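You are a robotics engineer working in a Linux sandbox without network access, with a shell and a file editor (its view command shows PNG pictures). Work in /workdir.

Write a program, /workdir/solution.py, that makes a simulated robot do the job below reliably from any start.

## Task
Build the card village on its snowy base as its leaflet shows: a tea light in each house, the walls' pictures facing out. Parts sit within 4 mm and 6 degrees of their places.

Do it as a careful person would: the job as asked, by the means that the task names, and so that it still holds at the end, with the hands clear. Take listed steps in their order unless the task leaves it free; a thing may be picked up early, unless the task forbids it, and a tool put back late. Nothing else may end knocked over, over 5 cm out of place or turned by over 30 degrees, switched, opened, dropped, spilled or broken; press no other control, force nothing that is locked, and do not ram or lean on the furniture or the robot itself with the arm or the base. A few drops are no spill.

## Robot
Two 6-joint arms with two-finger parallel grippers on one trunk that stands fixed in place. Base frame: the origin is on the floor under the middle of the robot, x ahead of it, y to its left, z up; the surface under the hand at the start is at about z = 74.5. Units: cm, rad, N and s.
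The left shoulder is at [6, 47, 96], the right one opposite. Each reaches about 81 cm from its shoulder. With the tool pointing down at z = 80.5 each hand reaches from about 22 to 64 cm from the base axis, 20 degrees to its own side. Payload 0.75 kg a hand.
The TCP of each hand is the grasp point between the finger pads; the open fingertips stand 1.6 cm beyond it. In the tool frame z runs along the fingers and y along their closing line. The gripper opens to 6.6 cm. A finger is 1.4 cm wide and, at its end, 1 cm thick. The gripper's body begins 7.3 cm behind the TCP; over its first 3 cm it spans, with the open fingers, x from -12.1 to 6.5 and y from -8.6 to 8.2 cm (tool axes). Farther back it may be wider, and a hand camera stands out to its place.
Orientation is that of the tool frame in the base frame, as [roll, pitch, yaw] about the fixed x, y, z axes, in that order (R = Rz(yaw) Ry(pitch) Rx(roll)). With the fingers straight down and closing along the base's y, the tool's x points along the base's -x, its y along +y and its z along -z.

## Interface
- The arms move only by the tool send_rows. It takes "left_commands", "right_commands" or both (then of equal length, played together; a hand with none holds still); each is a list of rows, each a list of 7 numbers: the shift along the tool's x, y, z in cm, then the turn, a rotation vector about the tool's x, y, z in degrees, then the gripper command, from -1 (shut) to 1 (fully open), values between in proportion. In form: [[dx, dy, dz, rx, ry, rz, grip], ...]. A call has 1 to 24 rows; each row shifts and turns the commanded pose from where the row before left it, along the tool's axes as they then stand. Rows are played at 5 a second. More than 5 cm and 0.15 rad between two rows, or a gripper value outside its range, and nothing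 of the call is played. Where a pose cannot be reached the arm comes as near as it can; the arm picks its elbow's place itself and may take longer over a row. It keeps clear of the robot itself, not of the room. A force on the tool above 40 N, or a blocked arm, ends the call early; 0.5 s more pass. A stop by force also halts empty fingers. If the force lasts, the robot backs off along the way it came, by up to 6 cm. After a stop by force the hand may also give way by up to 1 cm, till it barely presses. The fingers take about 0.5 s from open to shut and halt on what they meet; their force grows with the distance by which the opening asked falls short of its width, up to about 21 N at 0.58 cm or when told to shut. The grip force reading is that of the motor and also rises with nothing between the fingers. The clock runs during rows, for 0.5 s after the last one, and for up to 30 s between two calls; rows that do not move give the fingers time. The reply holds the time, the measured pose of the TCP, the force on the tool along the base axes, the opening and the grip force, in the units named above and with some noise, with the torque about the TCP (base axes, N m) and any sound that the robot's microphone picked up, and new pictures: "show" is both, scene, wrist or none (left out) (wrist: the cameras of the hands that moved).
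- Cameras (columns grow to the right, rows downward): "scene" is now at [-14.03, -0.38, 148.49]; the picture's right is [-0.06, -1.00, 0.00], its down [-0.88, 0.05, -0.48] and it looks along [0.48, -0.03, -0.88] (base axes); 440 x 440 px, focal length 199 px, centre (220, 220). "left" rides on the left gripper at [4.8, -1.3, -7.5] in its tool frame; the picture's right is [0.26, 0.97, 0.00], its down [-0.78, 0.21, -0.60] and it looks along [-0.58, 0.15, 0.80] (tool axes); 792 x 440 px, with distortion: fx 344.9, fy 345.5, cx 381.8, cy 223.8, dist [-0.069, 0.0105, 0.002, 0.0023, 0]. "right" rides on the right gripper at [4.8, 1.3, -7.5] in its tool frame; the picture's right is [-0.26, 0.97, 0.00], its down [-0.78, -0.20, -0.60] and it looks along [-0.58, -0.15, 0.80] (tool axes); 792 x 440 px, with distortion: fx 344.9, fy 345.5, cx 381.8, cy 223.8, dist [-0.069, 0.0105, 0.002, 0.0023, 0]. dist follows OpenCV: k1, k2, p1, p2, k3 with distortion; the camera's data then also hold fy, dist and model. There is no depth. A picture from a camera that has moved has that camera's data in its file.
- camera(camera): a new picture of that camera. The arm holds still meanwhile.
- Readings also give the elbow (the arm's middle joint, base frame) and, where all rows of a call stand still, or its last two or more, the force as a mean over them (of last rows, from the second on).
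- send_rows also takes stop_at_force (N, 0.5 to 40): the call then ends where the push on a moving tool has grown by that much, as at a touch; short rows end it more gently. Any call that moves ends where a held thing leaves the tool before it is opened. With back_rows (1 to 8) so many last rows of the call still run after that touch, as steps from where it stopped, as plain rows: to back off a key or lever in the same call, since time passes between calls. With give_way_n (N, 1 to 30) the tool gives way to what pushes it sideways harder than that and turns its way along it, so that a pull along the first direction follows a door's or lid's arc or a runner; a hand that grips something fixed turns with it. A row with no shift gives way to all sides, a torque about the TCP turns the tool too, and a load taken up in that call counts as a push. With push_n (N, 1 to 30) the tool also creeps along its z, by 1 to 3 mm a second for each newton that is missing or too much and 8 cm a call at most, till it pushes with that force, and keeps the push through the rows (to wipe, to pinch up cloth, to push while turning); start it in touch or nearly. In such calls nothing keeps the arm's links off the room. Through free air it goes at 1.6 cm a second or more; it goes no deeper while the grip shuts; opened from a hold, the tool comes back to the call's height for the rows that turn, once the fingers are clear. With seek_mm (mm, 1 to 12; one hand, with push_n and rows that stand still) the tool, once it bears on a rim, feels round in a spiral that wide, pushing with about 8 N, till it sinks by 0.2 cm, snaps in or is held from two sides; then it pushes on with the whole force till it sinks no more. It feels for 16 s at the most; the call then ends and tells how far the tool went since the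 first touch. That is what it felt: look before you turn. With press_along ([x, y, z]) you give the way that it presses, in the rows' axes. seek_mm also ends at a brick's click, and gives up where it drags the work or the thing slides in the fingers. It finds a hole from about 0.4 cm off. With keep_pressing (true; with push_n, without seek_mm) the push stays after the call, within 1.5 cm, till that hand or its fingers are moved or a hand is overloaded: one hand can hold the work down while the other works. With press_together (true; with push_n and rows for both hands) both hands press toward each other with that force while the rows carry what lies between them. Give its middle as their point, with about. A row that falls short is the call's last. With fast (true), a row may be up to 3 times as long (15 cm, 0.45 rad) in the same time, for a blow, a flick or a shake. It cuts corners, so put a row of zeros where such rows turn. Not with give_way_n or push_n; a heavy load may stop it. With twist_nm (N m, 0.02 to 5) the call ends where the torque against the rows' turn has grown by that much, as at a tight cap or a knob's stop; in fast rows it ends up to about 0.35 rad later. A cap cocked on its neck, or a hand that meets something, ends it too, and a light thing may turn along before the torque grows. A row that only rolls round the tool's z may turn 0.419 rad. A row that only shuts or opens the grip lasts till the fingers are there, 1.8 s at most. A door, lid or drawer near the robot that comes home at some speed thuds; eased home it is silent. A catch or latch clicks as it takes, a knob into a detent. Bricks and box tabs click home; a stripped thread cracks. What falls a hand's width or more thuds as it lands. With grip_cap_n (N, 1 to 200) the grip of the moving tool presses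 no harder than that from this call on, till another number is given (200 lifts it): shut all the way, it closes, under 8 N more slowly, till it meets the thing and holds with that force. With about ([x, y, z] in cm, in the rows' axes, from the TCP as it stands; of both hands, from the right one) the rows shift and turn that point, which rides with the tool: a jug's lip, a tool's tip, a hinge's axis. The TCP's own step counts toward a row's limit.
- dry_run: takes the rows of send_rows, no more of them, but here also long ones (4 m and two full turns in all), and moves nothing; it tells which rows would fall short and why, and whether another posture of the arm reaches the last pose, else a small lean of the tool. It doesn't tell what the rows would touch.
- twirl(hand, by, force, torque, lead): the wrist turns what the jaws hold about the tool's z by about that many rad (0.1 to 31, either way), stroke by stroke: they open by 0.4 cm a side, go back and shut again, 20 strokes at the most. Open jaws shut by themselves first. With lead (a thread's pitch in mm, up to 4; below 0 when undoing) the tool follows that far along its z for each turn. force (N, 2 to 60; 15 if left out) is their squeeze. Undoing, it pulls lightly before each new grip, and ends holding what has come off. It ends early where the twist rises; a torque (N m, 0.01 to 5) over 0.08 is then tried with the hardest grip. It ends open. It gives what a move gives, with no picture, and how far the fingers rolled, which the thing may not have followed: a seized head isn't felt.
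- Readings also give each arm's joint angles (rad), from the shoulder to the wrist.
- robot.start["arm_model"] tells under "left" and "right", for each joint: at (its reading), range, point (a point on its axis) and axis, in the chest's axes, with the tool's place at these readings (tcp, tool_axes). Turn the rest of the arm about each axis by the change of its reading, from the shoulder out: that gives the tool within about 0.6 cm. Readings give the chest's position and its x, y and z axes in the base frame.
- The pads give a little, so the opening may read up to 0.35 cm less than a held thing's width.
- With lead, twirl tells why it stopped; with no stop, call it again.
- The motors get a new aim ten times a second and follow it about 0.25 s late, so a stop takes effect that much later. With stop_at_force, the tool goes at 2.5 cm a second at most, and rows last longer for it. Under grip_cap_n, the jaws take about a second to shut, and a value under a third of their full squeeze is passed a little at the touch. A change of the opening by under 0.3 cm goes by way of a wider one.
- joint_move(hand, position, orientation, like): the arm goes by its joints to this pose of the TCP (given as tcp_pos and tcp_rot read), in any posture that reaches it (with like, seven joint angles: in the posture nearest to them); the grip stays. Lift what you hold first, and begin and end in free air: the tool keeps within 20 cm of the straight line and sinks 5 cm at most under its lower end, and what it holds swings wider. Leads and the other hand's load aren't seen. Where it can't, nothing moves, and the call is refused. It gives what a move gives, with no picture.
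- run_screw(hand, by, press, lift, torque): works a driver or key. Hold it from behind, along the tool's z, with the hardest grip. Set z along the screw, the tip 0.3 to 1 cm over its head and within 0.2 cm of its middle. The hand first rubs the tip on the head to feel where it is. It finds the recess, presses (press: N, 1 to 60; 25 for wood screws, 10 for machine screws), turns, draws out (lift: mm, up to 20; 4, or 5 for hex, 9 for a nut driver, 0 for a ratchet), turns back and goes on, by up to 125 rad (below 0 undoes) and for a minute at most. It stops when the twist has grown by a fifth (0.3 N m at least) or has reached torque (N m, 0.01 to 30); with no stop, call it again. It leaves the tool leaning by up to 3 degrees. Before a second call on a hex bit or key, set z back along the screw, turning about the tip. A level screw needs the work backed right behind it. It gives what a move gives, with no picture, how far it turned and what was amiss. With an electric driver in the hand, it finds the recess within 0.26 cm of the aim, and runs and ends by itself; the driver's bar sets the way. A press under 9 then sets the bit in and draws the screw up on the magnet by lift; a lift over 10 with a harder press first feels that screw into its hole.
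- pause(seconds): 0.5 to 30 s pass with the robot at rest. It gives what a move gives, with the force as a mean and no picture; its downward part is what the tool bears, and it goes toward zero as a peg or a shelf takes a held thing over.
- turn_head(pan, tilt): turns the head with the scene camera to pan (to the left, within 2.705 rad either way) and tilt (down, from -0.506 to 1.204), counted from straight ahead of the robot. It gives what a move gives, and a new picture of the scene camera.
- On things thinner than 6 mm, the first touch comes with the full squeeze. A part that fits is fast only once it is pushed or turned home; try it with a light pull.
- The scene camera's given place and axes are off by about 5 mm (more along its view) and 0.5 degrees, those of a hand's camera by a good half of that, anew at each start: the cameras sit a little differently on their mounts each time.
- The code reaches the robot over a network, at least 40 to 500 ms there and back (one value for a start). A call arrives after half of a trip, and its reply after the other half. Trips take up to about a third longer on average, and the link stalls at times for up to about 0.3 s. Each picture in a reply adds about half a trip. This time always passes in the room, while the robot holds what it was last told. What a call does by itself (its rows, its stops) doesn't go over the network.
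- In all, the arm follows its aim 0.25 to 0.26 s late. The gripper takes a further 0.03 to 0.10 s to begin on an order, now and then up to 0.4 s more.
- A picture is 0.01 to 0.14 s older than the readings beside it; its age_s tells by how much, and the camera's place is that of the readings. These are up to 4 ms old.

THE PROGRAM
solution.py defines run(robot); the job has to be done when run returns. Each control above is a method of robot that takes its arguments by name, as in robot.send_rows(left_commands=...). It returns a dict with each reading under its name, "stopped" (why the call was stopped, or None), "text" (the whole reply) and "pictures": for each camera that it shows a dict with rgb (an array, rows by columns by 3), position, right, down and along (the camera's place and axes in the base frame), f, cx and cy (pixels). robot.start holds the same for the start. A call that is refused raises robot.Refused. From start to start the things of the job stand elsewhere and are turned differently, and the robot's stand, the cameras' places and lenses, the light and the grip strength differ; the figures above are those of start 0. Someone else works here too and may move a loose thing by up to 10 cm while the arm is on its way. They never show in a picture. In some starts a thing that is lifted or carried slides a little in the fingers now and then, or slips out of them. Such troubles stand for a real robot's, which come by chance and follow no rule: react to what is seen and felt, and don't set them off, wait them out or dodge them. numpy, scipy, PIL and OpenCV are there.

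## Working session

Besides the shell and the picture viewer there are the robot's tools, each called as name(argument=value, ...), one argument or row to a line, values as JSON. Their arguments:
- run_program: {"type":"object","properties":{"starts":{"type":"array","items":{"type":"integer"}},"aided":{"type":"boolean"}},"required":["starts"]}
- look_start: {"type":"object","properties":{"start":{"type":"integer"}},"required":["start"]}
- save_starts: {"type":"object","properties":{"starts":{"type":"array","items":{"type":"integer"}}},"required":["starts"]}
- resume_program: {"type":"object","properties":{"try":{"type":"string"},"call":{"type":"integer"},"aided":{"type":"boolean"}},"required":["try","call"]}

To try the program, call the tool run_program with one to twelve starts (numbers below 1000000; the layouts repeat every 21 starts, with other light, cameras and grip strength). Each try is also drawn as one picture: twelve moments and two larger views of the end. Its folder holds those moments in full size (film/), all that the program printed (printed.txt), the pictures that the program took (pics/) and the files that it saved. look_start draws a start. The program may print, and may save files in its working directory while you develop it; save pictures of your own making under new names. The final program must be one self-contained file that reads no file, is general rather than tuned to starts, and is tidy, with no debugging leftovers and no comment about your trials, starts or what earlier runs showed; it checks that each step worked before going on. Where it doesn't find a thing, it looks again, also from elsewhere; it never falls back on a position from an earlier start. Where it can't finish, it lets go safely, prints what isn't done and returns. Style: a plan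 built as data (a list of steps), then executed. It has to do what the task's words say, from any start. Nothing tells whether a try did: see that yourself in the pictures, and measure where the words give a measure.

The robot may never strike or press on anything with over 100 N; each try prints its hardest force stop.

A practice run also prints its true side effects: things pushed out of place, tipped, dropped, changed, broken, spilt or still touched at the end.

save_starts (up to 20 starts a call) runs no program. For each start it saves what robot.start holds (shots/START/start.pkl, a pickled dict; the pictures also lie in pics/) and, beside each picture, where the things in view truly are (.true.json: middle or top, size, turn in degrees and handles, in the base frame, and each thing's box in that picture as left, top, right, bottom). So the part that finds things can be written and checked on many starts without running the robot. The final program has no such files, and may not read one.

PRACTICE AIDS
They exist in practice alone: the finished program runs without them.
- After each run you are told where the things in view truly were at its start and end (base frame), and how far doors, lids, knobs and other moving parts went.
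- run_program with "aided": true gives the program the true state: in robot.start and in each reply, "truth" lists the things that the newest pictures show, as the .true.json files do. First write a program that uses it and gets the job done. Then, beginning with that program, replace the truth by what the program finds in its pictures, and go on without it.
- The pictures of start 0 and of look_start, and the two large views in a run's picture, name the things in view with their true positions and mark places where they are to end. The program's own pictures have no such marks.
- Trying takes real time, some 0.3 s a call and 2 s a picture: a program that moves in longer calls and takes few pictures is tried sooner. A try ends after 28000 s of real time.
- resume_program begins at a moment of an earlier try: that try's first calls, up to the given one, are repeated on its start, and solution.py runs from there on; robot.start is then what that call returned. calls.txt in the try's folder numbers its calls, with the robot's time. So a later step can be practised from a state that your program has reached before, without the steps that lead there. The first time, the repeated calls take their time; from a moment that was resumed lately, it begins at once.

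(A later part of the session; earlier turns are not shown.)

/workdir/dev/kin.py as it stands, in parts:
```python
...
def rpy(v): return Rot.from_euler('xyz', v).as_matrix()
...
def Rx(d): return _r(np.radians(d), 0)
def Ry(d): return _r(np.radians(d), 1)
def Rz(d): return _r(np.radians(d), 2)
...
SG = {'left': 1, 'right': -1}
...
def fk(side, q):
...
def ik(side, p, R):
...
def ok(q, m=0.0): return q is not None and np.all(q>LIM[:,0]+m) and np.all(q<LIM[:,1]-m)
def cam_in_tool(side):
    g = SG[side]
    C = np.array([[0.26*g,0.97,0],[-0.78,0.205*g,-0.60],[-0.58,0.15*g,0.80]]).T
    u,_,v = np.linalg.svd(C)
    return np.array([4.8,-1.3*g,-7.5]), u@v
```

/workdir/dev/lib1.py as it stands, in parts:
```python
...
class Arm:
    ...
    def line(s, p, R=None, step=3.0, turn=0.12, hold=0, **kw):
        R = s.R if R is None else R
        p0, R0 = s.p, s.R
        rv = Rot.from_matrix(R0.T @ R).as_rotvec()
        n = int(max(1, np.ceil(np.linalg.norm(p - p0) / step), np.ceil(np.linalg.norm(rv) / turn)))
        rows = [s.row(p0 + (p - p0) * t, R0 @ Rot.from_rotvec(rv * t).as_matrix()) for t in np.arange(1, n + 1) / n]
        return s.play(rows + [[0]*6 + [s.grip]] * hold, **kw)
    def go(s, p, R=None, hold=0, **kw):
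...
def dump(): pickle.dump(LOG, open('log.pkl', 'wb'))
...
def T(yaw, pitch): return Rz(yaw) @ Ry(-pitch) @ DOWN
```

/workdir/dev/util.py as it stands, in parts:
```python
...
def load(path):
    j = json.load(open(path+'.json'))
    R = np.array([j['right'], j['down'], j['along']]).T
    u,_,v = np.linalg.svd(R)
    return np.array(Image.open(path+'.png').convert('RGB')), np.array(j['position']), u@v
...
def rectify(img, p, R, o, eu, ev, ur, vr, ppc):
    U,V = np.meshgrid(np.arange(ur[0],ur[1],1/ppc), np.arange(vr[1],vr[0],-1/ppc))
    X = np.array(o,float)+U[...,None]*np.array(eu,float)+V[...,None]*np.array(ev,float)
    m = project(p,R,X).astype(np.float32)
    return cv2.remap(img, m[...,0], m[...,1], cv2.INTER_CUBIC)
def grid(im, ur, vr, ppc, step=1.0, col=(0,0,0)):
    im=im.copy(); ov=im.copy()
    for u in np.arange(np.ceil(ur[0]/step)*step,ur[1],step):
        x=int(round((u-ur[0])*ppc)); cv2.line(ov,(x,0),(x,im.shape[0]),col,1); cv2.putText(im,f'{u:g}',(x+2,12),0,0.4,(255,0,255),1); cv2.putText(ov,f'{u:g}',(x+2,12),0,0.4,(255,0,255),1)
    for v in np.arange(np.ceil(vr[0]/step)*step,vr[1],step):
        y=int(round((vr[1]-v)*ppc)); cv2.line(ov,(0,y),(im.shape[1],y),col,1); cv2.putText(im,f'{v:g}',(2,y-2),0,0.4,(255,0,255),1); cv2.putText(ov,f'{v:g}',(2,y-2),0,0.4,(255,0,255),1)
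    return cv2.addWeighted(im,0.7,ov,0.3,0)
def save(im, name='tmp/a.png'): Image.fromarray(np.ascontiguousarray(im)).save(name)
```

View /workdir/tmp/a.png

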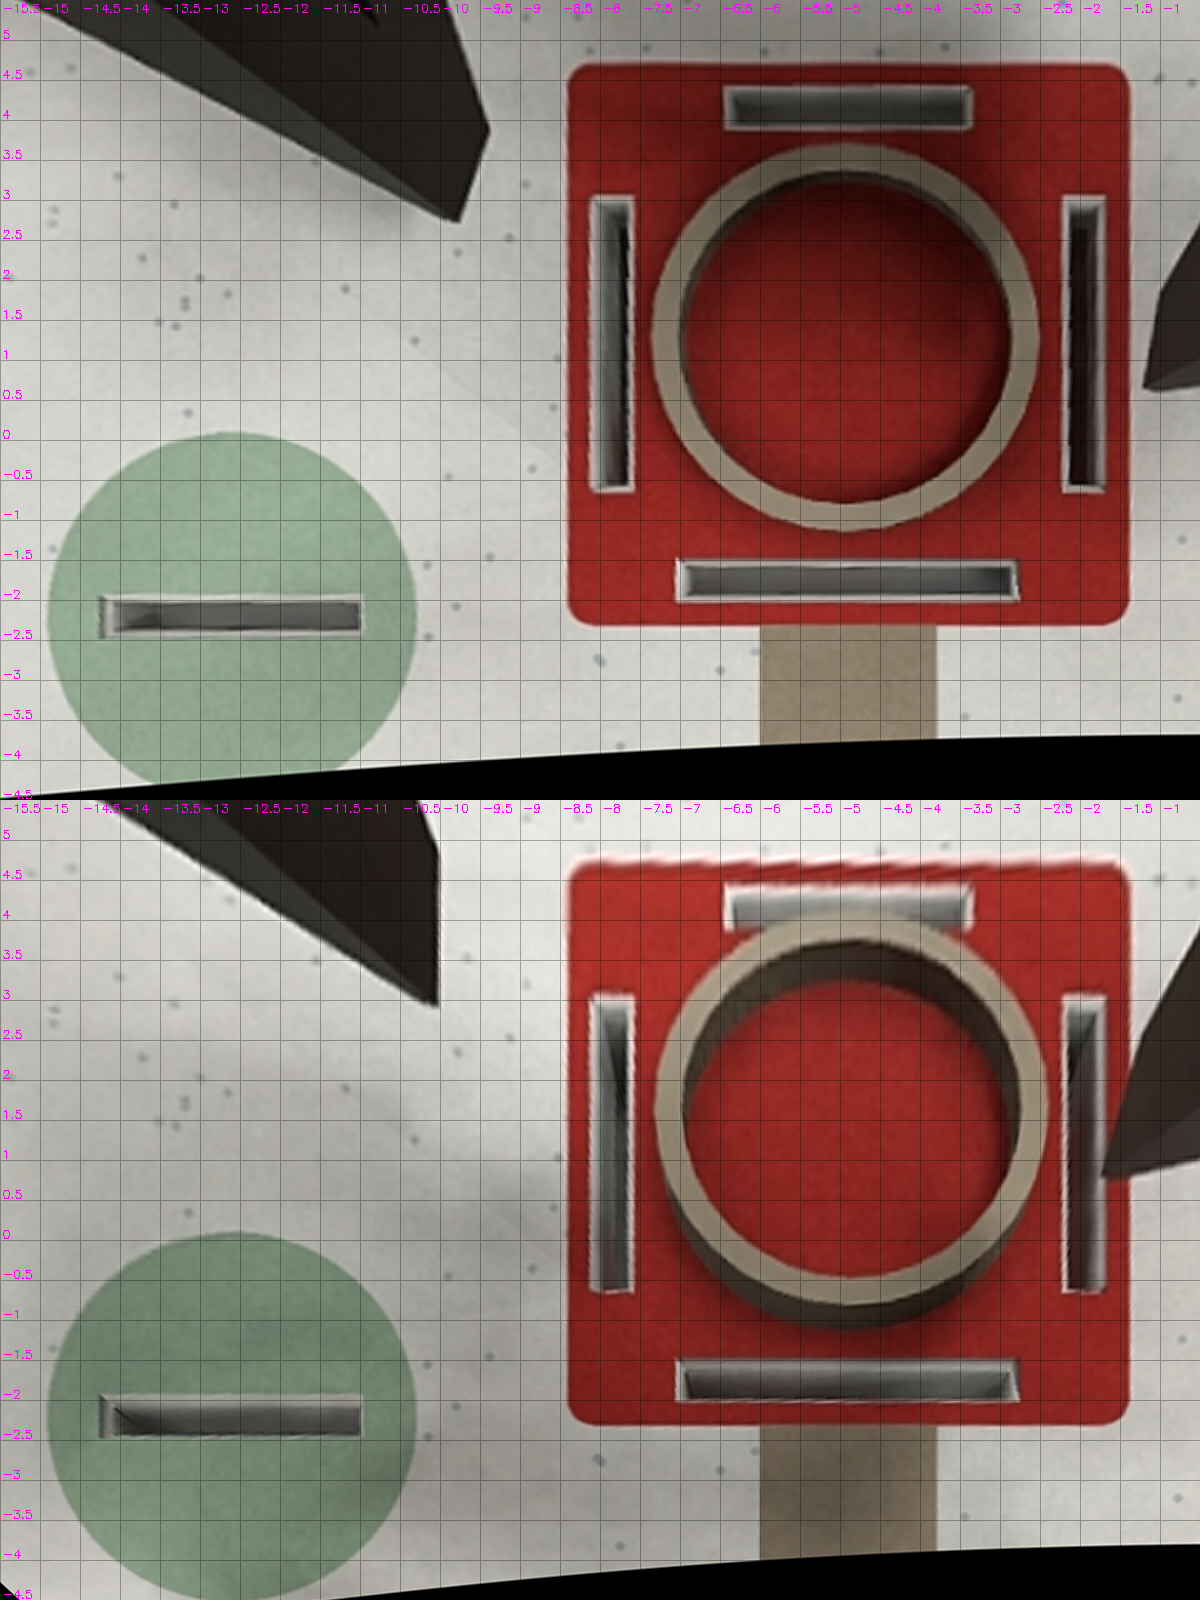

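```bash
cd /workdir; python3 dev/meas2.py
```

```text
013_left 117 0.5680838729329185 [-1.859  0.516  1.064] [-1.828 -1.323 -1.809]
015_left 229 0.41367488024929694 [-0.347  0.388  0.352] [-0.746  0.551  2.318]
017_left 142 0.258943926120039 [-0.213  0.053  0.148] [-1.384  0.659  2.039]
018_left 155 0.2616205709614062 [-0.375  0.035  0.41 ] [-1.766  0.454  1.629]
020_left 228 0.466523534238255 [-0.334  0.229  0.324] [-1.747  0.746  1.919]
038_right 194 0.46958940832879814 [0.547 0.307 0.422] [-1.33   1.969 -2.896]
039_right 164 0.527179528712577 [0.45  0.672 0.327] [-0.903  2.167 -3.139]
042_right 172 0.31735028388163555 [0.441 0.373 0.167] [-1.124  1.879 -2.596]
043_right 74 0.5874543812104056 [0.849 1.505 0.757] [-4.37  -0.156  1.464]
034_right 140 0.4397537120895533 [-0.062  0.408  0.511] [-1.521  0.756 -2.777]
035_right 121 0.3738300874886285 [-0.095  0.414  0.43 ] [-1.404  1.104 -3.366]
005_left 184 0.2816619091254892 [-0.315  0.162  0.653] [-1.513  1.006  1.491]
```

View /workdir/tmp/a.png

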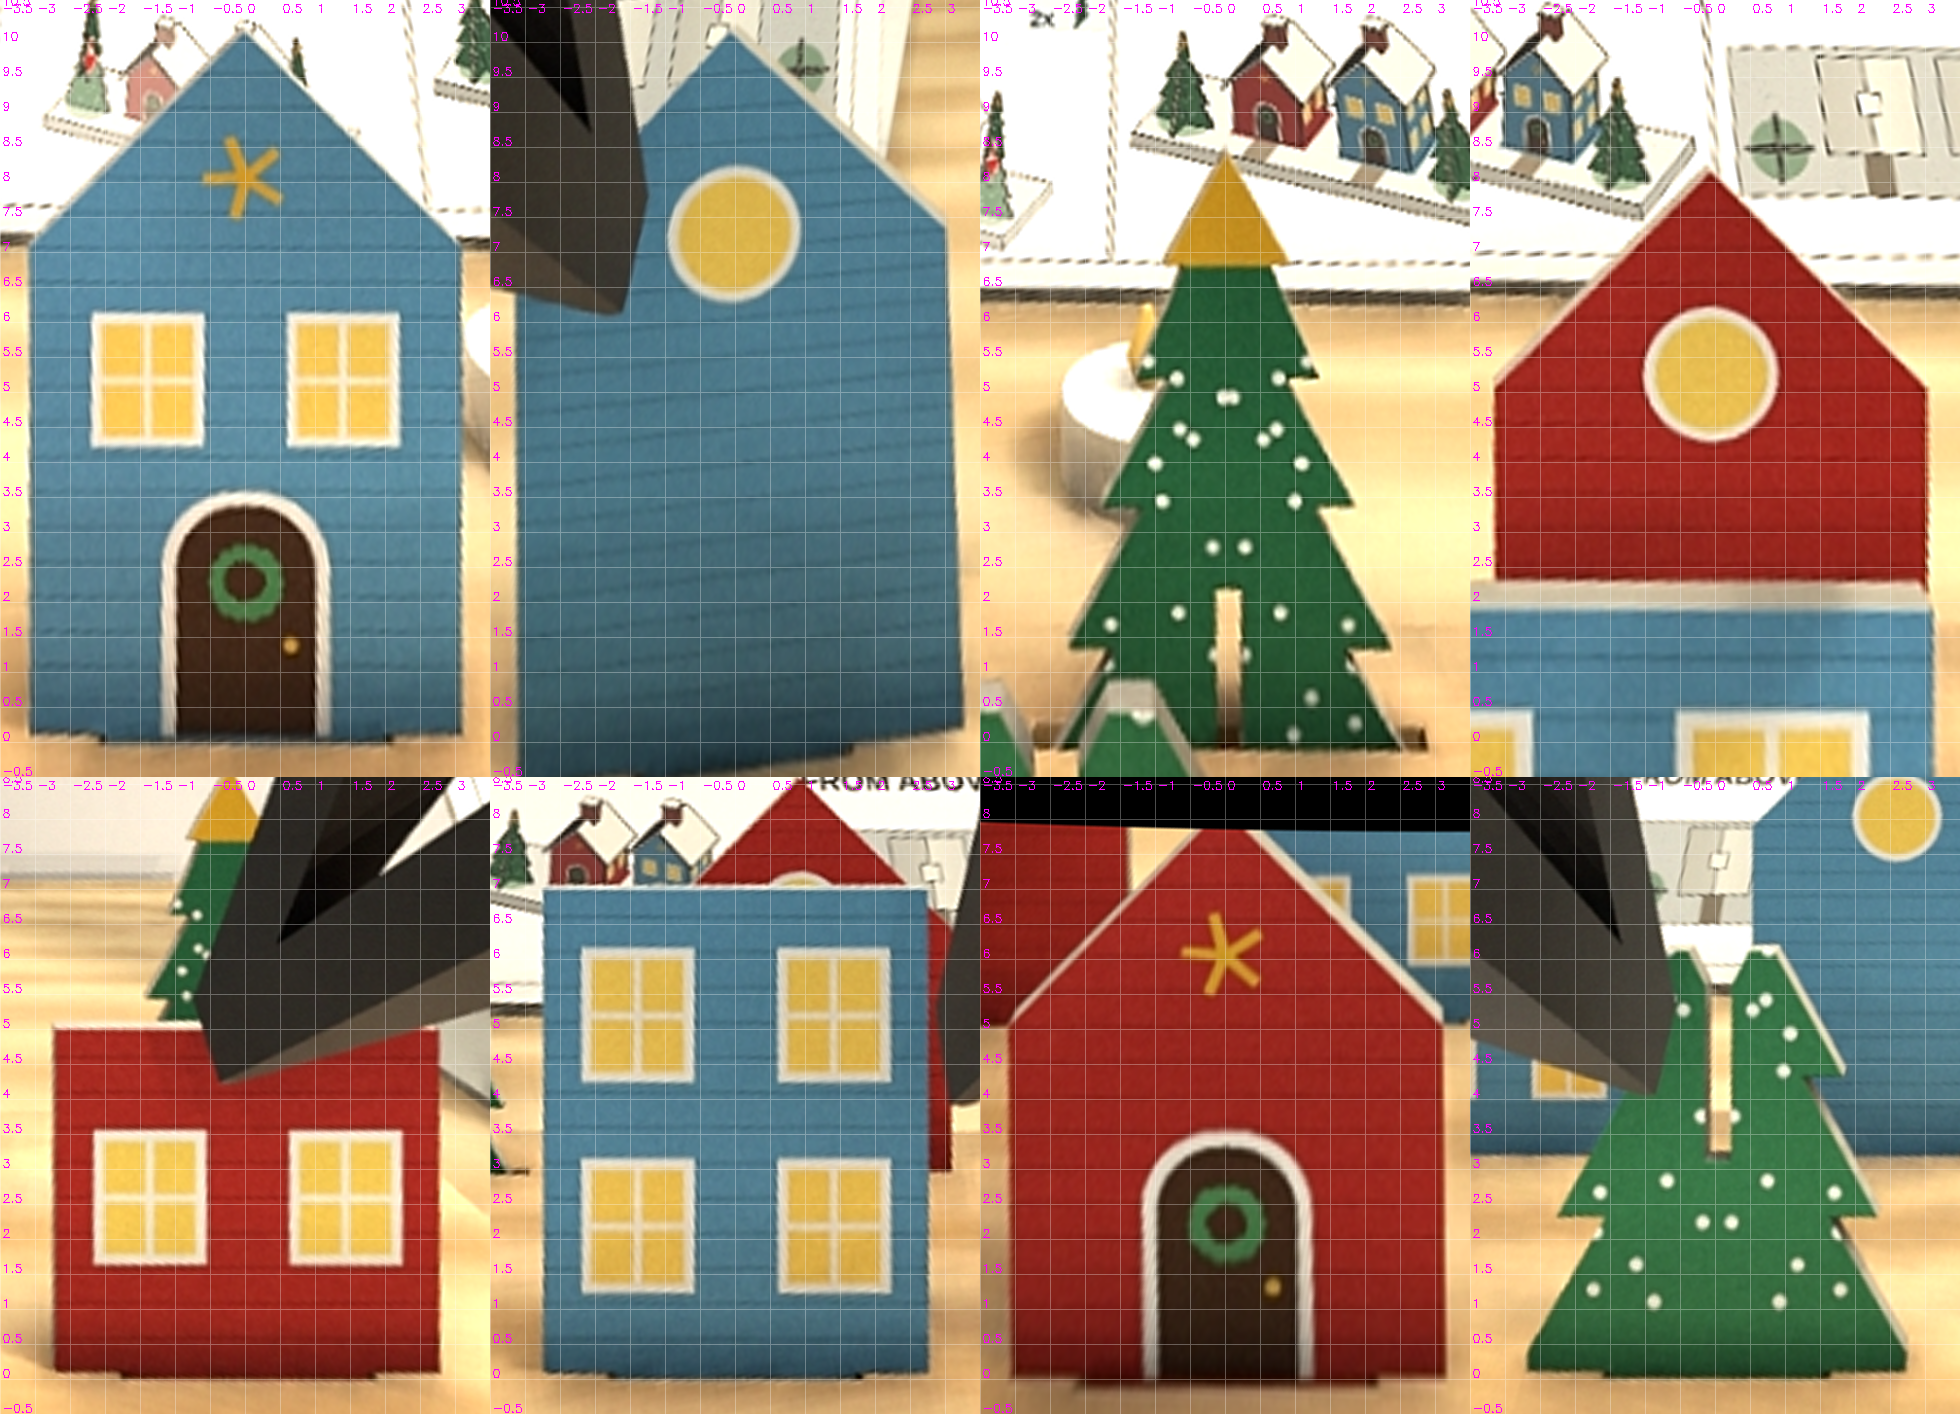

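```bash
cd /workdir; cat > dev/meas3.py <<'EOF'
from meas import *
import pickle
L=pickle.load(open('runs/004_start0/log.pkl','rb'))
Rs=[l for l in L if l['side']=='right']
def rect(n,l,ax):
    im,p,R=load(f'runs/004_start0/pics/{n:03d}_left')
    o=np.array(l['r']['right_tcp_pos']); T=rpy(l['r']['right_tcp_rot'])
    im=(255*(im/255.)**0.45).astype(np.uint8)
    ur,vr=(-13,10),(-4,23)
    print(T.T@(p-o))
    return grid(rectify(im,p,R,o,T[:,ax],-T[:,2],ur,vr,26),ur,vr,26,1,(255,255,0))
save(np.hstack([rect(21,Rs[5],0),rect(16,Rs[3],1),rect(23,Rs[6],1)]))
EOF
python3 dev/meas3.py
```

```text
[ -0.684 -30.453  -5.946]
[-30.602   0.884  -5.984]
[-30.492  -0.041  -6.083]
```

View /workdir/tmp/a.png

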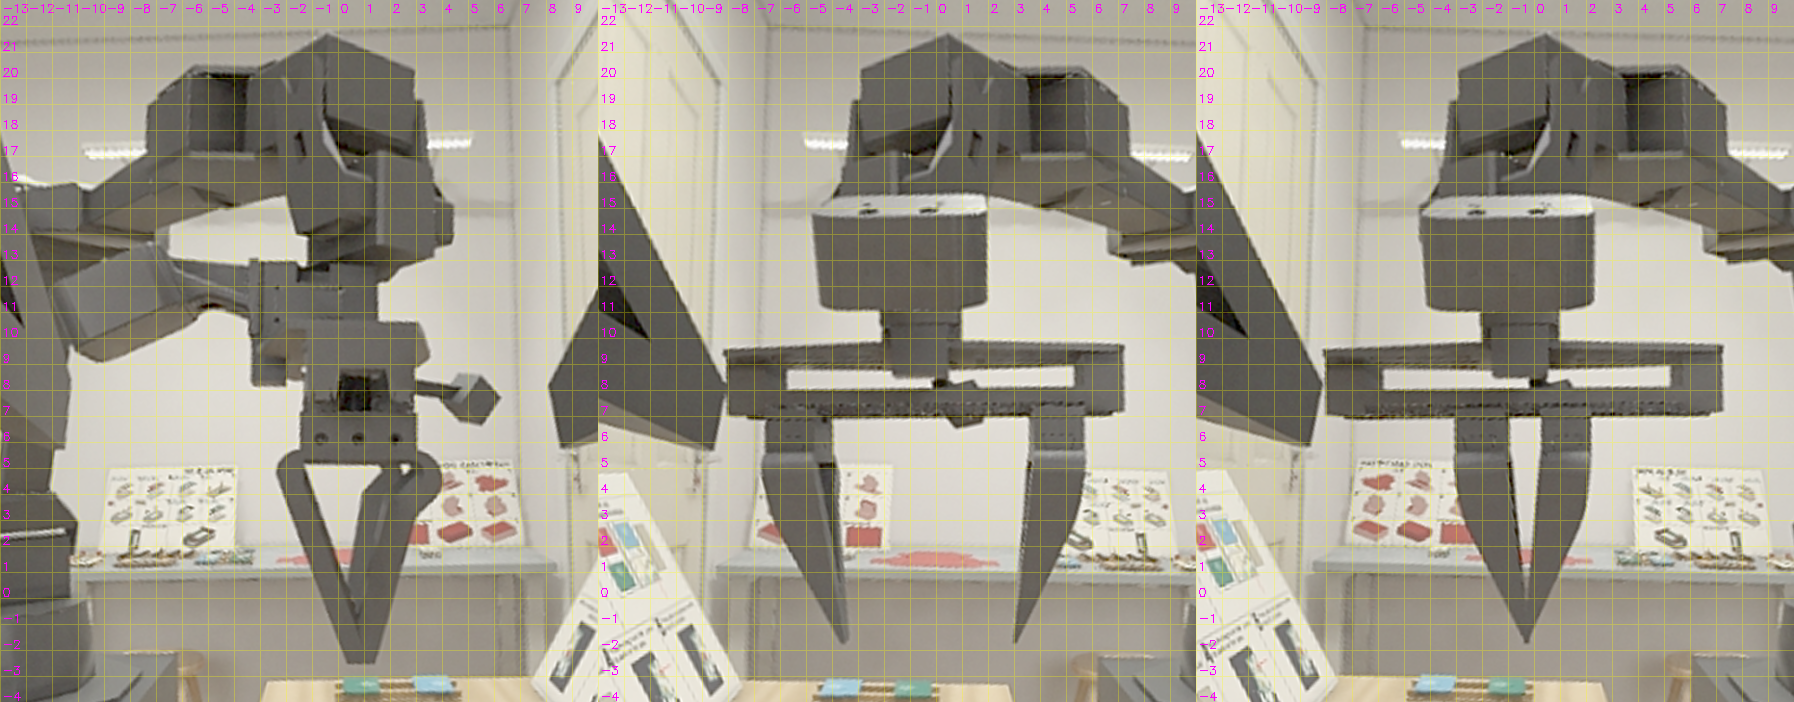

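```bash
cd /workdir; mkdir -p src; cat > src/a_geom.py <<'EOF'
import itertools

import cv2
import numpy as np
from scipy.spatial.transform import Rotation

# ---------------------------------------------------------------- poses (4 x 4, cm)

X, Y, Z = np.eye(3)
DEG = np.pi / 180
TABLE = 74.5


def shift(x=0.0, y=0.0, z=0.0):
    T = np.eye(4)
    T[:3, 3] = x, y, z
    return T


def spin(vector):
    T = np.eye(4)
    T[:3, :3] = cv2.Rodrigues(np.asarray(vector, float))[0]
    return T


def turn(axis, degrees):
    return spin(axis * degrees * DEG)


def inverse(T):
    out = np.eye(4)
    out[:3, :3] = T[:3, :3].T
    out[:3, 3] = -T[:3, :3].T @ T[:3, 3]
    return out


def apply(T, points):
    return np.asarray(points, float) @ T[:3, :3].T + T[:3, 3]


def step(twist):
    """The pose that a shift and a rotation vector lead to."""
    T = spin(twist[3:])
    T[:3, 3] = twist[:3]
    return T


def between(A, B):
    """Shift and rotation vector from pose A to pose B, in the axes of A."""
    T = inverse(A) @ B
    return np.r_[T[:3, 3], Rotation.from_matrix(T[:3, :3]).as_rotvec()]


def apart(A, B):
    """Distance (cm) and angle (degrees) between two poses."""
    twist = between(A, B)
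    return np.linalg.norm(twist[:3]), np.linalg.norm(twist[3:]) / DEG


def unit(v):
    return v / np.maximum(np.linalg.norm(v, axis=-1, keepdims=True), 1e-9)


# ---------------------------------------------------------------- arm kinematics

SIGN = {"left": 1, "right": -1}
UPPER_ARM, UPPER_BEND, FOREARM, WRIST_TO_TCP = 30.59, 0.1962, 30.0, 19.97
LIMITS = np.array([[-3.054, 3.054], [-1.815, 1.2217], [0.035, 3.1067],
                   [-3.054, 3.054], [-1.8326, 2.199], [-3.054, 3.054]])
DOWN = turn(Y, 180)


def shoulder(side):
    return np.array([6.0, 47.0 * SIGN[side], 96.0])


def chain(side, q):
    """The frames of the six joints and of the tool."""
    up = -SIGN[side] * Z
    frames = [shift(*shoulder(side)) @ spin(up * q[0])]
    frames.append(frames[-1] @ spin(Y * q[1]))
    elbow = UPPER_ARM * np.array([np.sin(UPPER_BEND), 0, np.cos(UPPER_BEND)])
    frames.append(frames[-1] @ shift(*elbow) @ spin(Y * q[2]))
    frames.append(frames[-1] @ shift(z=FOREARM) @ spin(up * q[3]))
    frames.append(frames[-1] @ spin(Y * q[4]))
    frames.append(frames[-1] @ spin(up * q[5]))
    frames.append(frames[-1] @ shift(z=WRIST_TO_TCP))
    return frames


def forward(side, q):
    return chain(side, q)[-1]


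def jacobian(side, q):
    """The tool's twist, in its own axes, for each joint's turn."""
    frames = chain(side, q)
    axes = np.array([F[:3, 1] if i in (1, 2, 4) else -SIGN[side] * F[:3, 2] for i, F in enumerate(frames[:6])])
    arms = frames[6][:3, 3] - np.array([F[:3, 3] for F in frames[:6]])
    R = frames[6][:3, :3]
    return np.vstack([(np.cross(axes, arms) @ R).T, (axes @ R).T])


def joints_for(side, T):
    """Joint angles (elbow up, wrist bent down) for a tool pose, or None beyond the arm's length."""
    wrist = T[:3, 3] - T[:3, 2] * WRIST_TO_TCP - shoulder(side)
    cosine = (wrist @ wrist - UPPER_ARM ** 2 - FOREARM ** 2) / (2 * UPPER_ARM * FOREARM)
    if abs(cosine) >= 1:
        return None
    heading, bend = np.arctan2(wrist[1], wrist[0]), np.arccos(cosine)
    lean = (np.arctan2(np.hypot(*wrist[:2]), wrist[2])
            - np.arctan2(FOREARM * np.sin(bend), UPPER_ARM + FOREARM * cosine))
    M = (spin(Z * heading) @ spin(Y * (lean + bend)))[:3, :3].T @ T[:3, :3]
    g = -SIGN[side]
    return np.array([g * heading, lean - UPPER_BEND, bend + UPPER_BEND, g * np.arctan2(M[1, 2], M[0, 2]),
                     np.arccos(np.clip(M[2, 2], -1, 1)), g * np.arctan2(M[2, 1], -M[2, 0])])


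def mount(side):
    """The hand camera's nominal pose in the tool frame."""
    g = SIGN[side]
    u, _, v = np.linalg.svd(np.array([[0.256 * g, 0.967, 0], [-0.776, 0.205 * g, -0.597], [-0.577, 0.153 * g, 0.803]]).T)
    T = shift(4.81, -1.29 * g, -7.47)
    T[:3, :3] = u @ v
    return T

EOF
cat > dev/e4.py <<'EOF'
def run(robot):
    L, R = Arm(robot, 'left'), Arm(robot, 'right')
    rng = np.random.default_rng(1)
    base = [t for t in robot.start['truth'] if t['name'] == 'village base'][0]
    b = np.array(base['centre'])
    for A, B in ((L, R), (R, L)):
        g = SG[A.side]
        B.go([28, -32*g, 105], DOWN)
        n = 0
        while n < 26:
            Rm = Rz(rng.uniform(-130, 70)*g) @ Ry(-rng.uniform(-15, 50)) @ Rx(rng.uniform(-20, 20)) @ DOWN
            c, C = cam_in_tool(A.side)
            d = Rm @ C @ np.array([0, -0.3, 1.]); d /= np.linalg.norm(d)
            p = b + [rng.uniform(-3, 3), rng.uniform(-8, 8), 0] - d*rng.uniform(18, 30) - Rm @ c
            q = ik(A.side, p, Rm)
            if not ok(q, 0.06) or q[2] < 0.4 or q[4] < 0.3 or p[2] < 89 or p[1]*g < -14 or abs(q[3]) > 1.8: continue
            q0 = ik(A.side, A.p, A.R)
            if min(fk(A.side, q0 + (q-q0)*t)[0][2] for t in np.linspace(0, 1, 15)) < 88.9: continue
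            A.go(p, Rm, show='wrist', tag='big', hold=2)
            n += 1
            if n % 9 == 0:
                for d in ([0.2,0,0],[0.2,0,0],[-0.2,0,0],[-0.2,0,0],[0,0,-0.5],[0,0,-0.5],[0,0,0.5],[0,0,0.5],[0,.2,0],[0,-.2,0]):
                    A.line(A.p + d, show='wrist', tag='small')
        A.go([28, 32*g, 105], DOWN)
    dump()
EOF
cat dev/kin.py dev/lib1.py dev/e4.py > solution.py
```

```text
(no output)
```

run_program(
  starts=[0,1,9],
  aided=true,
)

```text
start 0: the program ran to its end; ended at 207 s after 96 calls; force stops 0; side effects: none; picture: runs/006_start0/film.png
truly, at the start (base frame, cm): village base middle [36.4, -2.8, 75.4], turned -81.0 degrees; battery tea light middle [64.0, 9.4, 76.3], turned 20.0 degrees; snowy roof middle [41.1, 21.0, 77.5], turned -87.0 degrees; door wall middle [49.8, -6.3, 79.6], turned -90.0 degrees; gable wall middle [56.1, 0.0, 79.6], turned -90.0 degrees; window wall middle [50.0, 18.9, 78.0], turned -90.0 degrees; window wall middle [49.7, -23.1, 78.0], turned -90.0 degrees; battery tea light middle [32.0, -27.8, 76.3], turned -111.0 degrees; snowy roof middle [40.5, -25.5, 77.5], turned -95.0 degrees; door wall middle [56.2, 16.8, 80.6], turned -90.0 degrees; gable wall middle [56.0, -16.8, 80.6], turned -90.0 degrees; window wall middle [56.0, -8.4, 79.0], turned -90.0 degrees; window wall middle [49.9, 2.1, 79.0], turned -90.0 degrees; short fir half middle [50.0, 10.5, 78.5], turned -90.0 degrees; tall fir half middle [56.1, 8.4, 79.7], turned -90.0 degrees; short fir half middle [49.8, -14.7, 78.5], turned -90.0 degrees
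truly, at the end (base frame, cm): village base middle [36.4, -2.8, 75.4], turned -81.0 degrees; battery tea light middle [64.0, 9.4, 76.3], turned 20.0 degrees; snowy roof middle [41.1, 21.0, 77.5], turned -87.0 degrees; door wall middle [49.8, -6.3, 79.6], turned -90.0 degrees; gable wall middle [56.1, 0.0, 79.6], turned -90.0 degrees; window wall middle [50.0, 18.9, 78.0], turned -90.0 degrees; window wall middle [49.7, -23.1, 78.0], turned -90.0 degrees; battery tea light middle [32.0, -27.8, 76.3], turned -111.0 degrees; snowy roof middle [40.5, -25.5, 77.5], turned -95.0 degrees; door wall middle [56.2, 16.8, 80.6], turned -90.0 degrees; gable wall middle [56.0, -16.8, 80.6], turned -90.0 degrees; window wall middle [56.0, -8.4, 79.0], turned -90.0 degrees; window wall middle [49.9, 2.1, 79.0], turned -90.0 degrees; short fir half middle [50.0, 10.5, 78.5], turned -90.0 degrees; tall fir half middle [56.1, 8.4, 79.7], turned -90.0 degrees; short fir half middle [49.8, -14.7, 78.5], turned -90.0 degrees
 0.17 -0.76] [-0.64  0.75 -0.12] F [7.3, 8.3, -0.2] w 6.63 0.0
   minz 91.073161319034
big right cmd [25.59 -3.22 92.44] err [ 0.17  0.08 -0.63] [-0.87 -0.13  0.29] F [2.9, 8.2, -0.5] w 6.63 0.0
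small right cmd [25.79 -3.22 92.44] err [-0.03  0.07 -0.62] [-0.87 -0.13  0.29] F [1.2, 4.3, -2.1] w 6.63 0.0
small right cmd [25.99 -3.22 92.44] err [-0.15  0.02 -0.64] [-0.75 -0.13  0.19] F [-0.3, 2.5, -2.0] w 6.63 0.0
small right cmd [25.79 -3.22 92.44] err [ 0.09 -0.   -0.62] [-0.75 -0.13  0.13] F [1.2, 4.4, -1.4] w 6.63 0.1
small right cmd [25.59 -3.22 92.44] err [ 0.29 -0.   -0.62] [-0.75 -0.13  0.13] F [3.3, 6.5, -1.8] w 6.63 0.1
small right cmd [25.59 -3.22 91.94] err [ 0.33  0.13 -0.08] [-0.42 -0.36  0.12] F [2.4, 5.6, 0.9] w 6.63 0.0
small right cmd [25.59 -3.22 91.44] err [0.38 0.22 0.31] [ 0.04 -0.47  0.26] F [1.5, 3.5, 2.4] w 6.63 0.1
small right cmd [25.59 -3.22 91.94] err [ 0.36  0.05 -0.23] [-0.36 -0.39  0.12] F [2.2, 3.4, -1.1] w 6.63 0.1
small right cmd [25.59 -3.22 92.44] err [ 0.27 -0.18 -0.78] [-1.   -0.12 -0.07] F [0.7, 2.1, -2.8] w 6.63 0.0
small right cmd [25.59 -3.02 92.44] err [ 0.26 -0.42 -0.71] [-1.15 -0.17 -0.21] F [-0.2, -3.3, -2.7] w 6.63 0.1
small right cmd [25.59 -3.22 92.44] err [ 0.28 -0.16 -0.66] [-1.1  -0.07 -0.18] F [1.2, 3.9, -2.4] w 6.63 0.2
   minz 89.63919559036864
big right cmd [35.23 -3.88 89.64] err [-0.16 -0.03  0.11] [-0.16 -0.3   0.45] F [-5.9, -6.8, -1.5] w 6.63 0.1
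   minz 89.63919559036864
big right cmd [27.66 -5.59 91.23] err [ 0.27  0.09 -0.38] [-0.52  0.16 -0.84] F [4.3, 7.2, -0.6] w 6.63 0.1
   minz 91.17079220861368
big right cmd [37.14 -1.03 91.18] err [-0.1  -0.03  0.04] [-0.27 -0.13 -0.07] F [-9.1, -10.7, -1.2] w 6.63 0.1
   minz 91.09304792338726
big right cmd [22.7   0.07 92.57] err [ 0.28 -0.07 -0.83] [-1.19 -0.04  0.13] F [3.0, 10.3, -0.5] w 6.63 0.0
   minz 91.07679747843102
big right cmd [23.85 -3.26 91.08] err [ 0.35 -0.22 -0.48] [-0.96 -0.21  0.01] F [2.8, 7.9, -1.0] w 6.63 0.1
   minz 91.00742044669859
big right cmd [31.74 -6.85 91.1 ] err [-0.12 -0.02  0.2 ] [-0.01 -0.35 -0.04] F [-4.6, -8.9, -0.8] w 6.63 0.1
   minz 89.41031953298938
big right cmd [25.25 -7.34 89.41] err [ 0.39 -0.21 -0.18] [-0.75 -0.16 -0.45] F [3.7, 6.7, -1.0] w 6.63 0.1
   minz 89.41031953298938
big right cmd [32.93 -0.65 93.24] err [-0.23 -0.02  0.15] [-0.17 -0.36 -0.27] F [-6.6, -11.3, -1.1] w 6.63 0.1
   minz 93.24359648174286
 right cmd [ 28. -32. 105.] err [0.13 0.29 0.11] [ 0.32 -0.11  0.84] F [4.0, 3.6, 2.7] w 6.63 0.1

start 1: the program ran to its end; ended at 214 s after 96 calls; force stops 0; side effects: none; picture: runs/006_start1/film.png
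truly, at the start (base frame, cm): village base middle [37.0, 4.2, 75.4], turned -87.0 degrees; battery tea light middle [34.3, 27.0, 76.3], turned 174.0 degrees; snowy roof middle [42.2, 26.2, 77.5], turned -90.0 degrees; door wall middle [51.9, -0.2, 79.6], turned -90.0 degrees; gable wall middle [58.1, 6.2, 79.6], turned -90.0 degrees; window wall middle [51.9, 25.0, 78.0], turned -90.0 degrees; window wall middle [51.9, -17.0, 78.0], turned -90.0 degrees; battery tea light middle [65.8, -12.9, 76.3], turned -165.0 degrees; snowy roof middle [36.9, -22.4, 77.5], turned 164.0 degrees; door wall middle [58.1, 23.0, 80.6], turned -90.0 degrees; gable wall middle [58.1, -10.6, 80.6], turned -90.0 degrees; window wall middle [58.1, -2.2, 79.0], turned -90.0 degrees; window wall middle [51.9, 8.2, 79.0], turned -90.0 degrees; short fir half middle [51.9, 16.6, 78.5], turned -90.0 degrees; tall fir half middle [58.1, 14.6, 79.7], turned -90.0 degrees; short fir half middle [51.9, -8.6, 78.5], turned -90.0 degrees
truly, at the end (base frame, cm): village base middle [37.0, 4.2, 75.4], turned -87.0 degrees; battery tea light middle [34.3, 27.0, 76.3], turned 174.0 degrees; snowy roof middle [42.2, 26.2, 77.5], turned -90.0 degrees; door wall middle [51.9, -0.2, 79.6], turned -90.0 degrees; gable wall middle [58.1, 6.2, 79.6], turned -90.0 degrees; window wall middle [51.9, 25.0, 78.0], turned -90.0 degrees; window wall middle [51.9, -17.0, 78.0], turned -90.0 degrees; battery tea light middle [65.8, -12.9, 76.3], turned -165.0 degrees; snowy roof middle [36.9, -22.4, 77.5], turned 164.0 degrees; door wall middle [58.1, 23.0, 80.6], turned -90.0 degrees; gable wall middle [58.1, -10.6, 80.6], turned -90.0 degrees; window wall middle [58.1, -2.2, 79.0], turned -90.0 degrees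; window wall middle [51.9, 8.2, 79.0], turned -90.0 degrees; short fir half middle [51.9, 16.6, 78.5], turned -90.0 degrees; tall fir half middle [58.1, 14.6, 79.7], turned -90.0 degrees; short fir half middle [51.9, -8.6, 78.5], turned -90.0 degrees
] err [-0.09 -0.01 -0.31] [-0.23  0.16 -0.18] F [-1.6, -1.9, 0.3] w 6.6 0.1
   minz 90.0112595403493
big right cmd [35.99 -7.84 90.01] err [-0.04  0.06 -0.62] [-0.76  0.37  0.7 ] F [5.9, 5.7, -1.2] w 6.6 0.1
small right cmd [36.19 -7.84 90.01] err [-0.23  0.05 -0.61] [-0.75  0.42  0.71] F [2.8, 3.1, -1.4] w 6.6 0.1
small right cmd [36.39 -7.84 90.01] err [-0.28 -0.06 -0.58] [-0.73  0.47  0.38] F [-2.4, -3.0, -1.7] w 6.6 0.1
small right cmd [36.19 -7.84 90.01] err [-0.04 -0.04 -0.55] [-0.62  0.43  0.38] F [1.5, 1.4, -0.4] w 6.6 0.1
small right cmd [35.99 -7.84 90.01] err [ 0.2  -0.01 -0.52] [-0.6   0.31  0.35] F [4.5, 3.4, -0.6] w 6.6 0.1
small right cmd [35.99 -7.84 89.51] err [ 0.16 -0.06 -0.25] [-0.42  0.13  0.21] F [4.3, 5.0, 0.3] w 6.6 0.0
small right cmd [35.99 -7.84 89.01] err [0.23 0.01 0.13] [-0.07 -0.06  0.02] F [2.4, 3.3, 1.2] w 6.6 0.1
small right cmd [35.99 -7.84 89.51] err [ 0.04 -0.16 -0.42] [-0.56  0.42  0.21] F [2.0, 0.4, -1.6] w 6.6 0.0
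small right cmd [35.99 -7.84 90.01] err [-0.12 -0.3  -0.93] [-1.01  0.87  0.28] F [-1.0, -0.7, -3.7] w 6.6 0.0
small right cmd [35.99 -7.64 90.01] err [ 0.02 -0.37 -0.68] [-0.88  0.71  0.14] F [-1.1, -1.5, -2.7] w 6.6 0.1
small right cmd [35.99 -7.84 90.01] err [ 0.04 -0.15 -0.66] [-0.8   0.62  0.13] F [2.4, 2.6, -0.9] w 6.6 0.0
   minz 90.0112595403493
big right cmd [28.12  0.13 93.33] err [ 0.   -0.31 -0.08] [-0.29 -0.18  0.09] F [-3.2, -7.1, -0.3] w 6.6 0.0
   minz 93.32636931736306
big right cmd [34.71 -0.97 95.92] err [ 0.13 -0.16  0.14] [-0.28 -0.28 -0.47] F [-7.7, -10.6, -2.8] w 6.6 0.1
   minz 95.66100443427996
big right cmd [36.42  2.87 96.  ] err [ 0.23 -0.1  -1.  ] [-0.9   0.4  -0.05] F [7.6, 9.8, 0.3] w 6.6 0.0
   minz 91.12991753984846
big right cmd [40.63 -3.9  91.13] err [-0.19  0.02  0.07] [ 0.09 -0.05 -0.06] F [-7.7, -7.6, -0.7] w 6.6 0.0
   minz 91.08241388676407
big right cmd [26.19  3.78 92.44] err [ 0.19  0.02 -1.02] [-1.1  -0.07  0.33] F [2.1, 9.2, -1.5] w 6.6 0.0
   minz 89.63919559036864
big right cmd [35.83  3.12 89.64] err [-0.03 -0.25  0.07] [-0.28 -0.35  0.34] F [-7.1, -11.1, -1.5] w 6.6 0.1
   minz 89.63919559036864
big right cmd [28.26  1.41 91.23] err [ 0.35 -0.15 -0.85] [-0.99  0.06 -0.51] F [3.5, 9.2, -1.7] w 6.6 0.0
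   minz 91.22915096329109
big right cmd [23.3   7.07 92.57] err [ 0.01 -0.07  0.16] [-0.21 -0.22  0.54] F [-2.3, -13.3, -0.7] w 6.6 0.0
   minz 92.57372654223153
 right cmd [ 28. -32. 105.] err [-0.07  0.07 -0.08] [ 0.26 -0.11 -0.09] F [3.1, 3.3, 1.3] w 6.6 0.0

start 9: the program ran to its end; ended at 250 s after 96 calls; force stops 0; side effects: none; picture: runs/006_start9/film.png
truly, at the start (base frame, cm): village base middle [38.8, 1.8, 75.4], turned -85.0 degrees; battery tea light middle [28.5, 25.2, 76.3], turned 40.0 degrees; snowy roof middle [39.4, 26.5, 77.5], turned 89.0 degrees; door wall middle [50.9, -2.4, 79.6], turned -91.0 degrees; gable wall middle [57.2, 3.9, 79.6], turned -91.0 degrees; window wall middle [51.1, 22.8, 78.0], turned -91.0 degrees; window wall middle [50.8, -19.2, 78.0], turned -91.0 degrees; battery tea light middle [30.0, -24.3, 76.3], turned 30.0 degrees; snowy roof middle [42.5, -21.0, 77.5], turned -101.0 degrees; door wall middle [57.3, 20.7, 80.6], turned -91.0 degrees; gable wall middle [57.0, -12.9, 80.6], turned -91.0 degrees; window wall middle [57.1, -4.5, 79.0], turned -91.0 degrees; window wall middle [51.0, 6.0, 79.0], turned -91.0 degrees; short fir half middle [51.1, 14.4, 78.5], turned -91.0 degrees; tall fir half middle [57.2, 12.3, 79.7], turned -91.0 degrees; short fir half middle [50.8, -10.8, 78.5], turned -91.0 degrees
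truly, at the end (base frame, cm): village base middle [38.8, 1.8, 75.4], turned -85.0 degrees; battery tea light middle [28.5, 25.2, 76.3], turned 40.0 degrees; snowy roof middle [39.4, 26.5, 77.5], turned 89.0 degrees; door wall middle [50.9, -2.4, 79.6], turned -91.0 degrees; gable wall middle [57.2, 3.9, 79.6], turned -91.0 degrees; window wall middle [51.1, 22.8, 78.0], turned -91.0 degrees; window wall middle [50.8, -19.2, 78.0], turned -91.0 degrees; battery tea light middle [30.0, -24.3, 76.3], turned 30.0 degrees; snowy roof middle [42.5, -21.0, 77.5], turned -101.0 degrees; door wall middle [57.3, 20.7, 80.6], turned -91.0 degrees; gable wall middle [57.0, -12.9, 80.6], turned -91.0 degrees; window wall middle [57.1, -4.5, 79.0], turned -91.0 degrees; window wall middle [51.0, 6.0, 79.0], turned -91.0 degrees; short fir half middle [51.1, 14.4, 78.5], turned -91.0 degrees; tall fir half middle [57.2, 12.3, 79.7], turned -91.0 degrees; short fir half middle [50.8, -10.8, 78.5], turned -91.0 degrees
.06 -0.9 ] [-0.76  0.82  0.14] F [8.1, 9.5, 0.8] w 6.58 0.2
   minz 90.87078805645034
big right cmd [36.09 -0.84 90.87] err [0.08 0.05 0.08] [ 0.19  0.31 -0.6 ] F [-8.3, -13.0, -2.0] w 6.58 0.0
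small right cmd [36.29 -0.84 90.87] err [-0.06  0.13  0.08] [ 0.19  0.31 -0.49] F [-8.1, -12.9, -2.5] w 6.58 0.1
small right cmd [36.49 -0.84 90.87] err [-0.09  0.19  0.13] [-0.19  0.18 -0.29] F [-7.1, -12.7, -1.3] w 6.58 0.1
small right cmd [36.29 -0.84 90.87] err [ 0.11  0.16 -0.35] [-0.32  0.19 -0.17] F [5.8, 9.2, 1.2] w 6.58 0.1
small right cmd [36.09 -0.84 90.87] err [ 0.22  0.02 -0.92] [-0.8   0.52 -0.04] F [8.6, 13.0, 0.9] w 6.58 0.1
small right cmd [36.09 -0.84 90.37] err [ 0.2   0.08 -0.8 ] [-0.83  0.45  0.08] F [7.1, 12.8, 0.8] w 6.58 0.1
small right cmd [36.09 -0.84 89.87] err [ 0.15 -0.01 -0.98] [-0.96  0.57  0.08] F [8.3, 12.8, 0.7] w 6.58 0.1
small right cmd [36.09 -0.84 90.37] err [ 0.03 -0.15 -1.37] [-1.44  0.91 -0.01] F [-0.3, -2.5, -3.0] w 6.58 0.1
small right cmd [36.09 -0.84 90.87] err [ 0.04 -0.13 -1.23] [-1.39  0.68 -0.18] F [-0.5, -0.8, -1.7] w 6.58 0.3
small right cmd [36.09 -0.64 90.87] err [0.2  0.02 0.1 ] [-0.19  0.06 -0.41] F [-3.1, -4.8, 0.2] w 6.58 0.0
small right cmd [36.09 -0.84 90.87] err [ 0.16  0.16 -0.53] [-0.47  0.24 -0.28] F [4.3, 8.1, 1.3] w 6.58 0.2
   minz 90.81060672201286
big right cmd [42.43 -6.3  91.13] err [ 0.01  0.13 -1.02] [-0.59  0.92 -0.53] F [10.0, 12.2, 0.2] w 6.58 0.1
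   minz 91.1073539357555
big right cmd [27.99  1.38 92.44] err [-0.1   0.13 -0.78] [-0.9   0.32  0.35] F [3.5, 9.6, 0.1] w 6.58 0.0
   minz 89.63919559036864
big right cmd [37.63  0.72 89.64] err [-0.08  0.01  0.09] [-0.14  0.22  0.39] F [-7.3, -10.9, -1.0] w 6.58 0.2
   minz 89.63919559036864
big right cmd [30.06 -0.99 91.23] err [ 0.06  0.06 -0.7 ] [-0.65  0.27 -0.5 ] F [3.9, 9.5, -1.5] w 6.58 0.1
   minz 91.22915096329109
big right cmd [25.1   4.67 92.57] err [-0.12  0.03  0.14] [-0.37  0.02  0.65] F [-2.9, -12.5, -1.0] w 6.58 0.1
   minz 91.07679747843102
big right cmd [26.25  1.34 91.08] err [ 0.05  0.17 -0.68] [-0.91  0.22  0.21] F [2.1, 8.4, -1.8] w 6.58 0.1
   minz 91.04986984412761
big right cmd [34.14 -2.25 91.1 ] err [0.06 0.06 0.07] [-0.08 -0.03 -0.05] F [-5.3, -11.2, -1.3] w 6.58 0.0
   minz 89.4103195329894
big right cmd [27.65 -2.74 89.41] err [ 0.26  0.05 -0.46] [-0.57  0.08  0.09] F [3.5, 7.6, -1.9] w 6.58 0.1
   minz 89.41031953298942
 right cmd [ 28. -32. 105.] err [0.23 0.24 0.02] [ 0.49 -0.34  0.04] F [3.3, 3.7, 2.9] w 6.58 0.1
```

```bash
ls /workdir/runs
```

```text
002_start1
003_start0
004_start0
005_start0
006_start0
006_start1
006_start9
```

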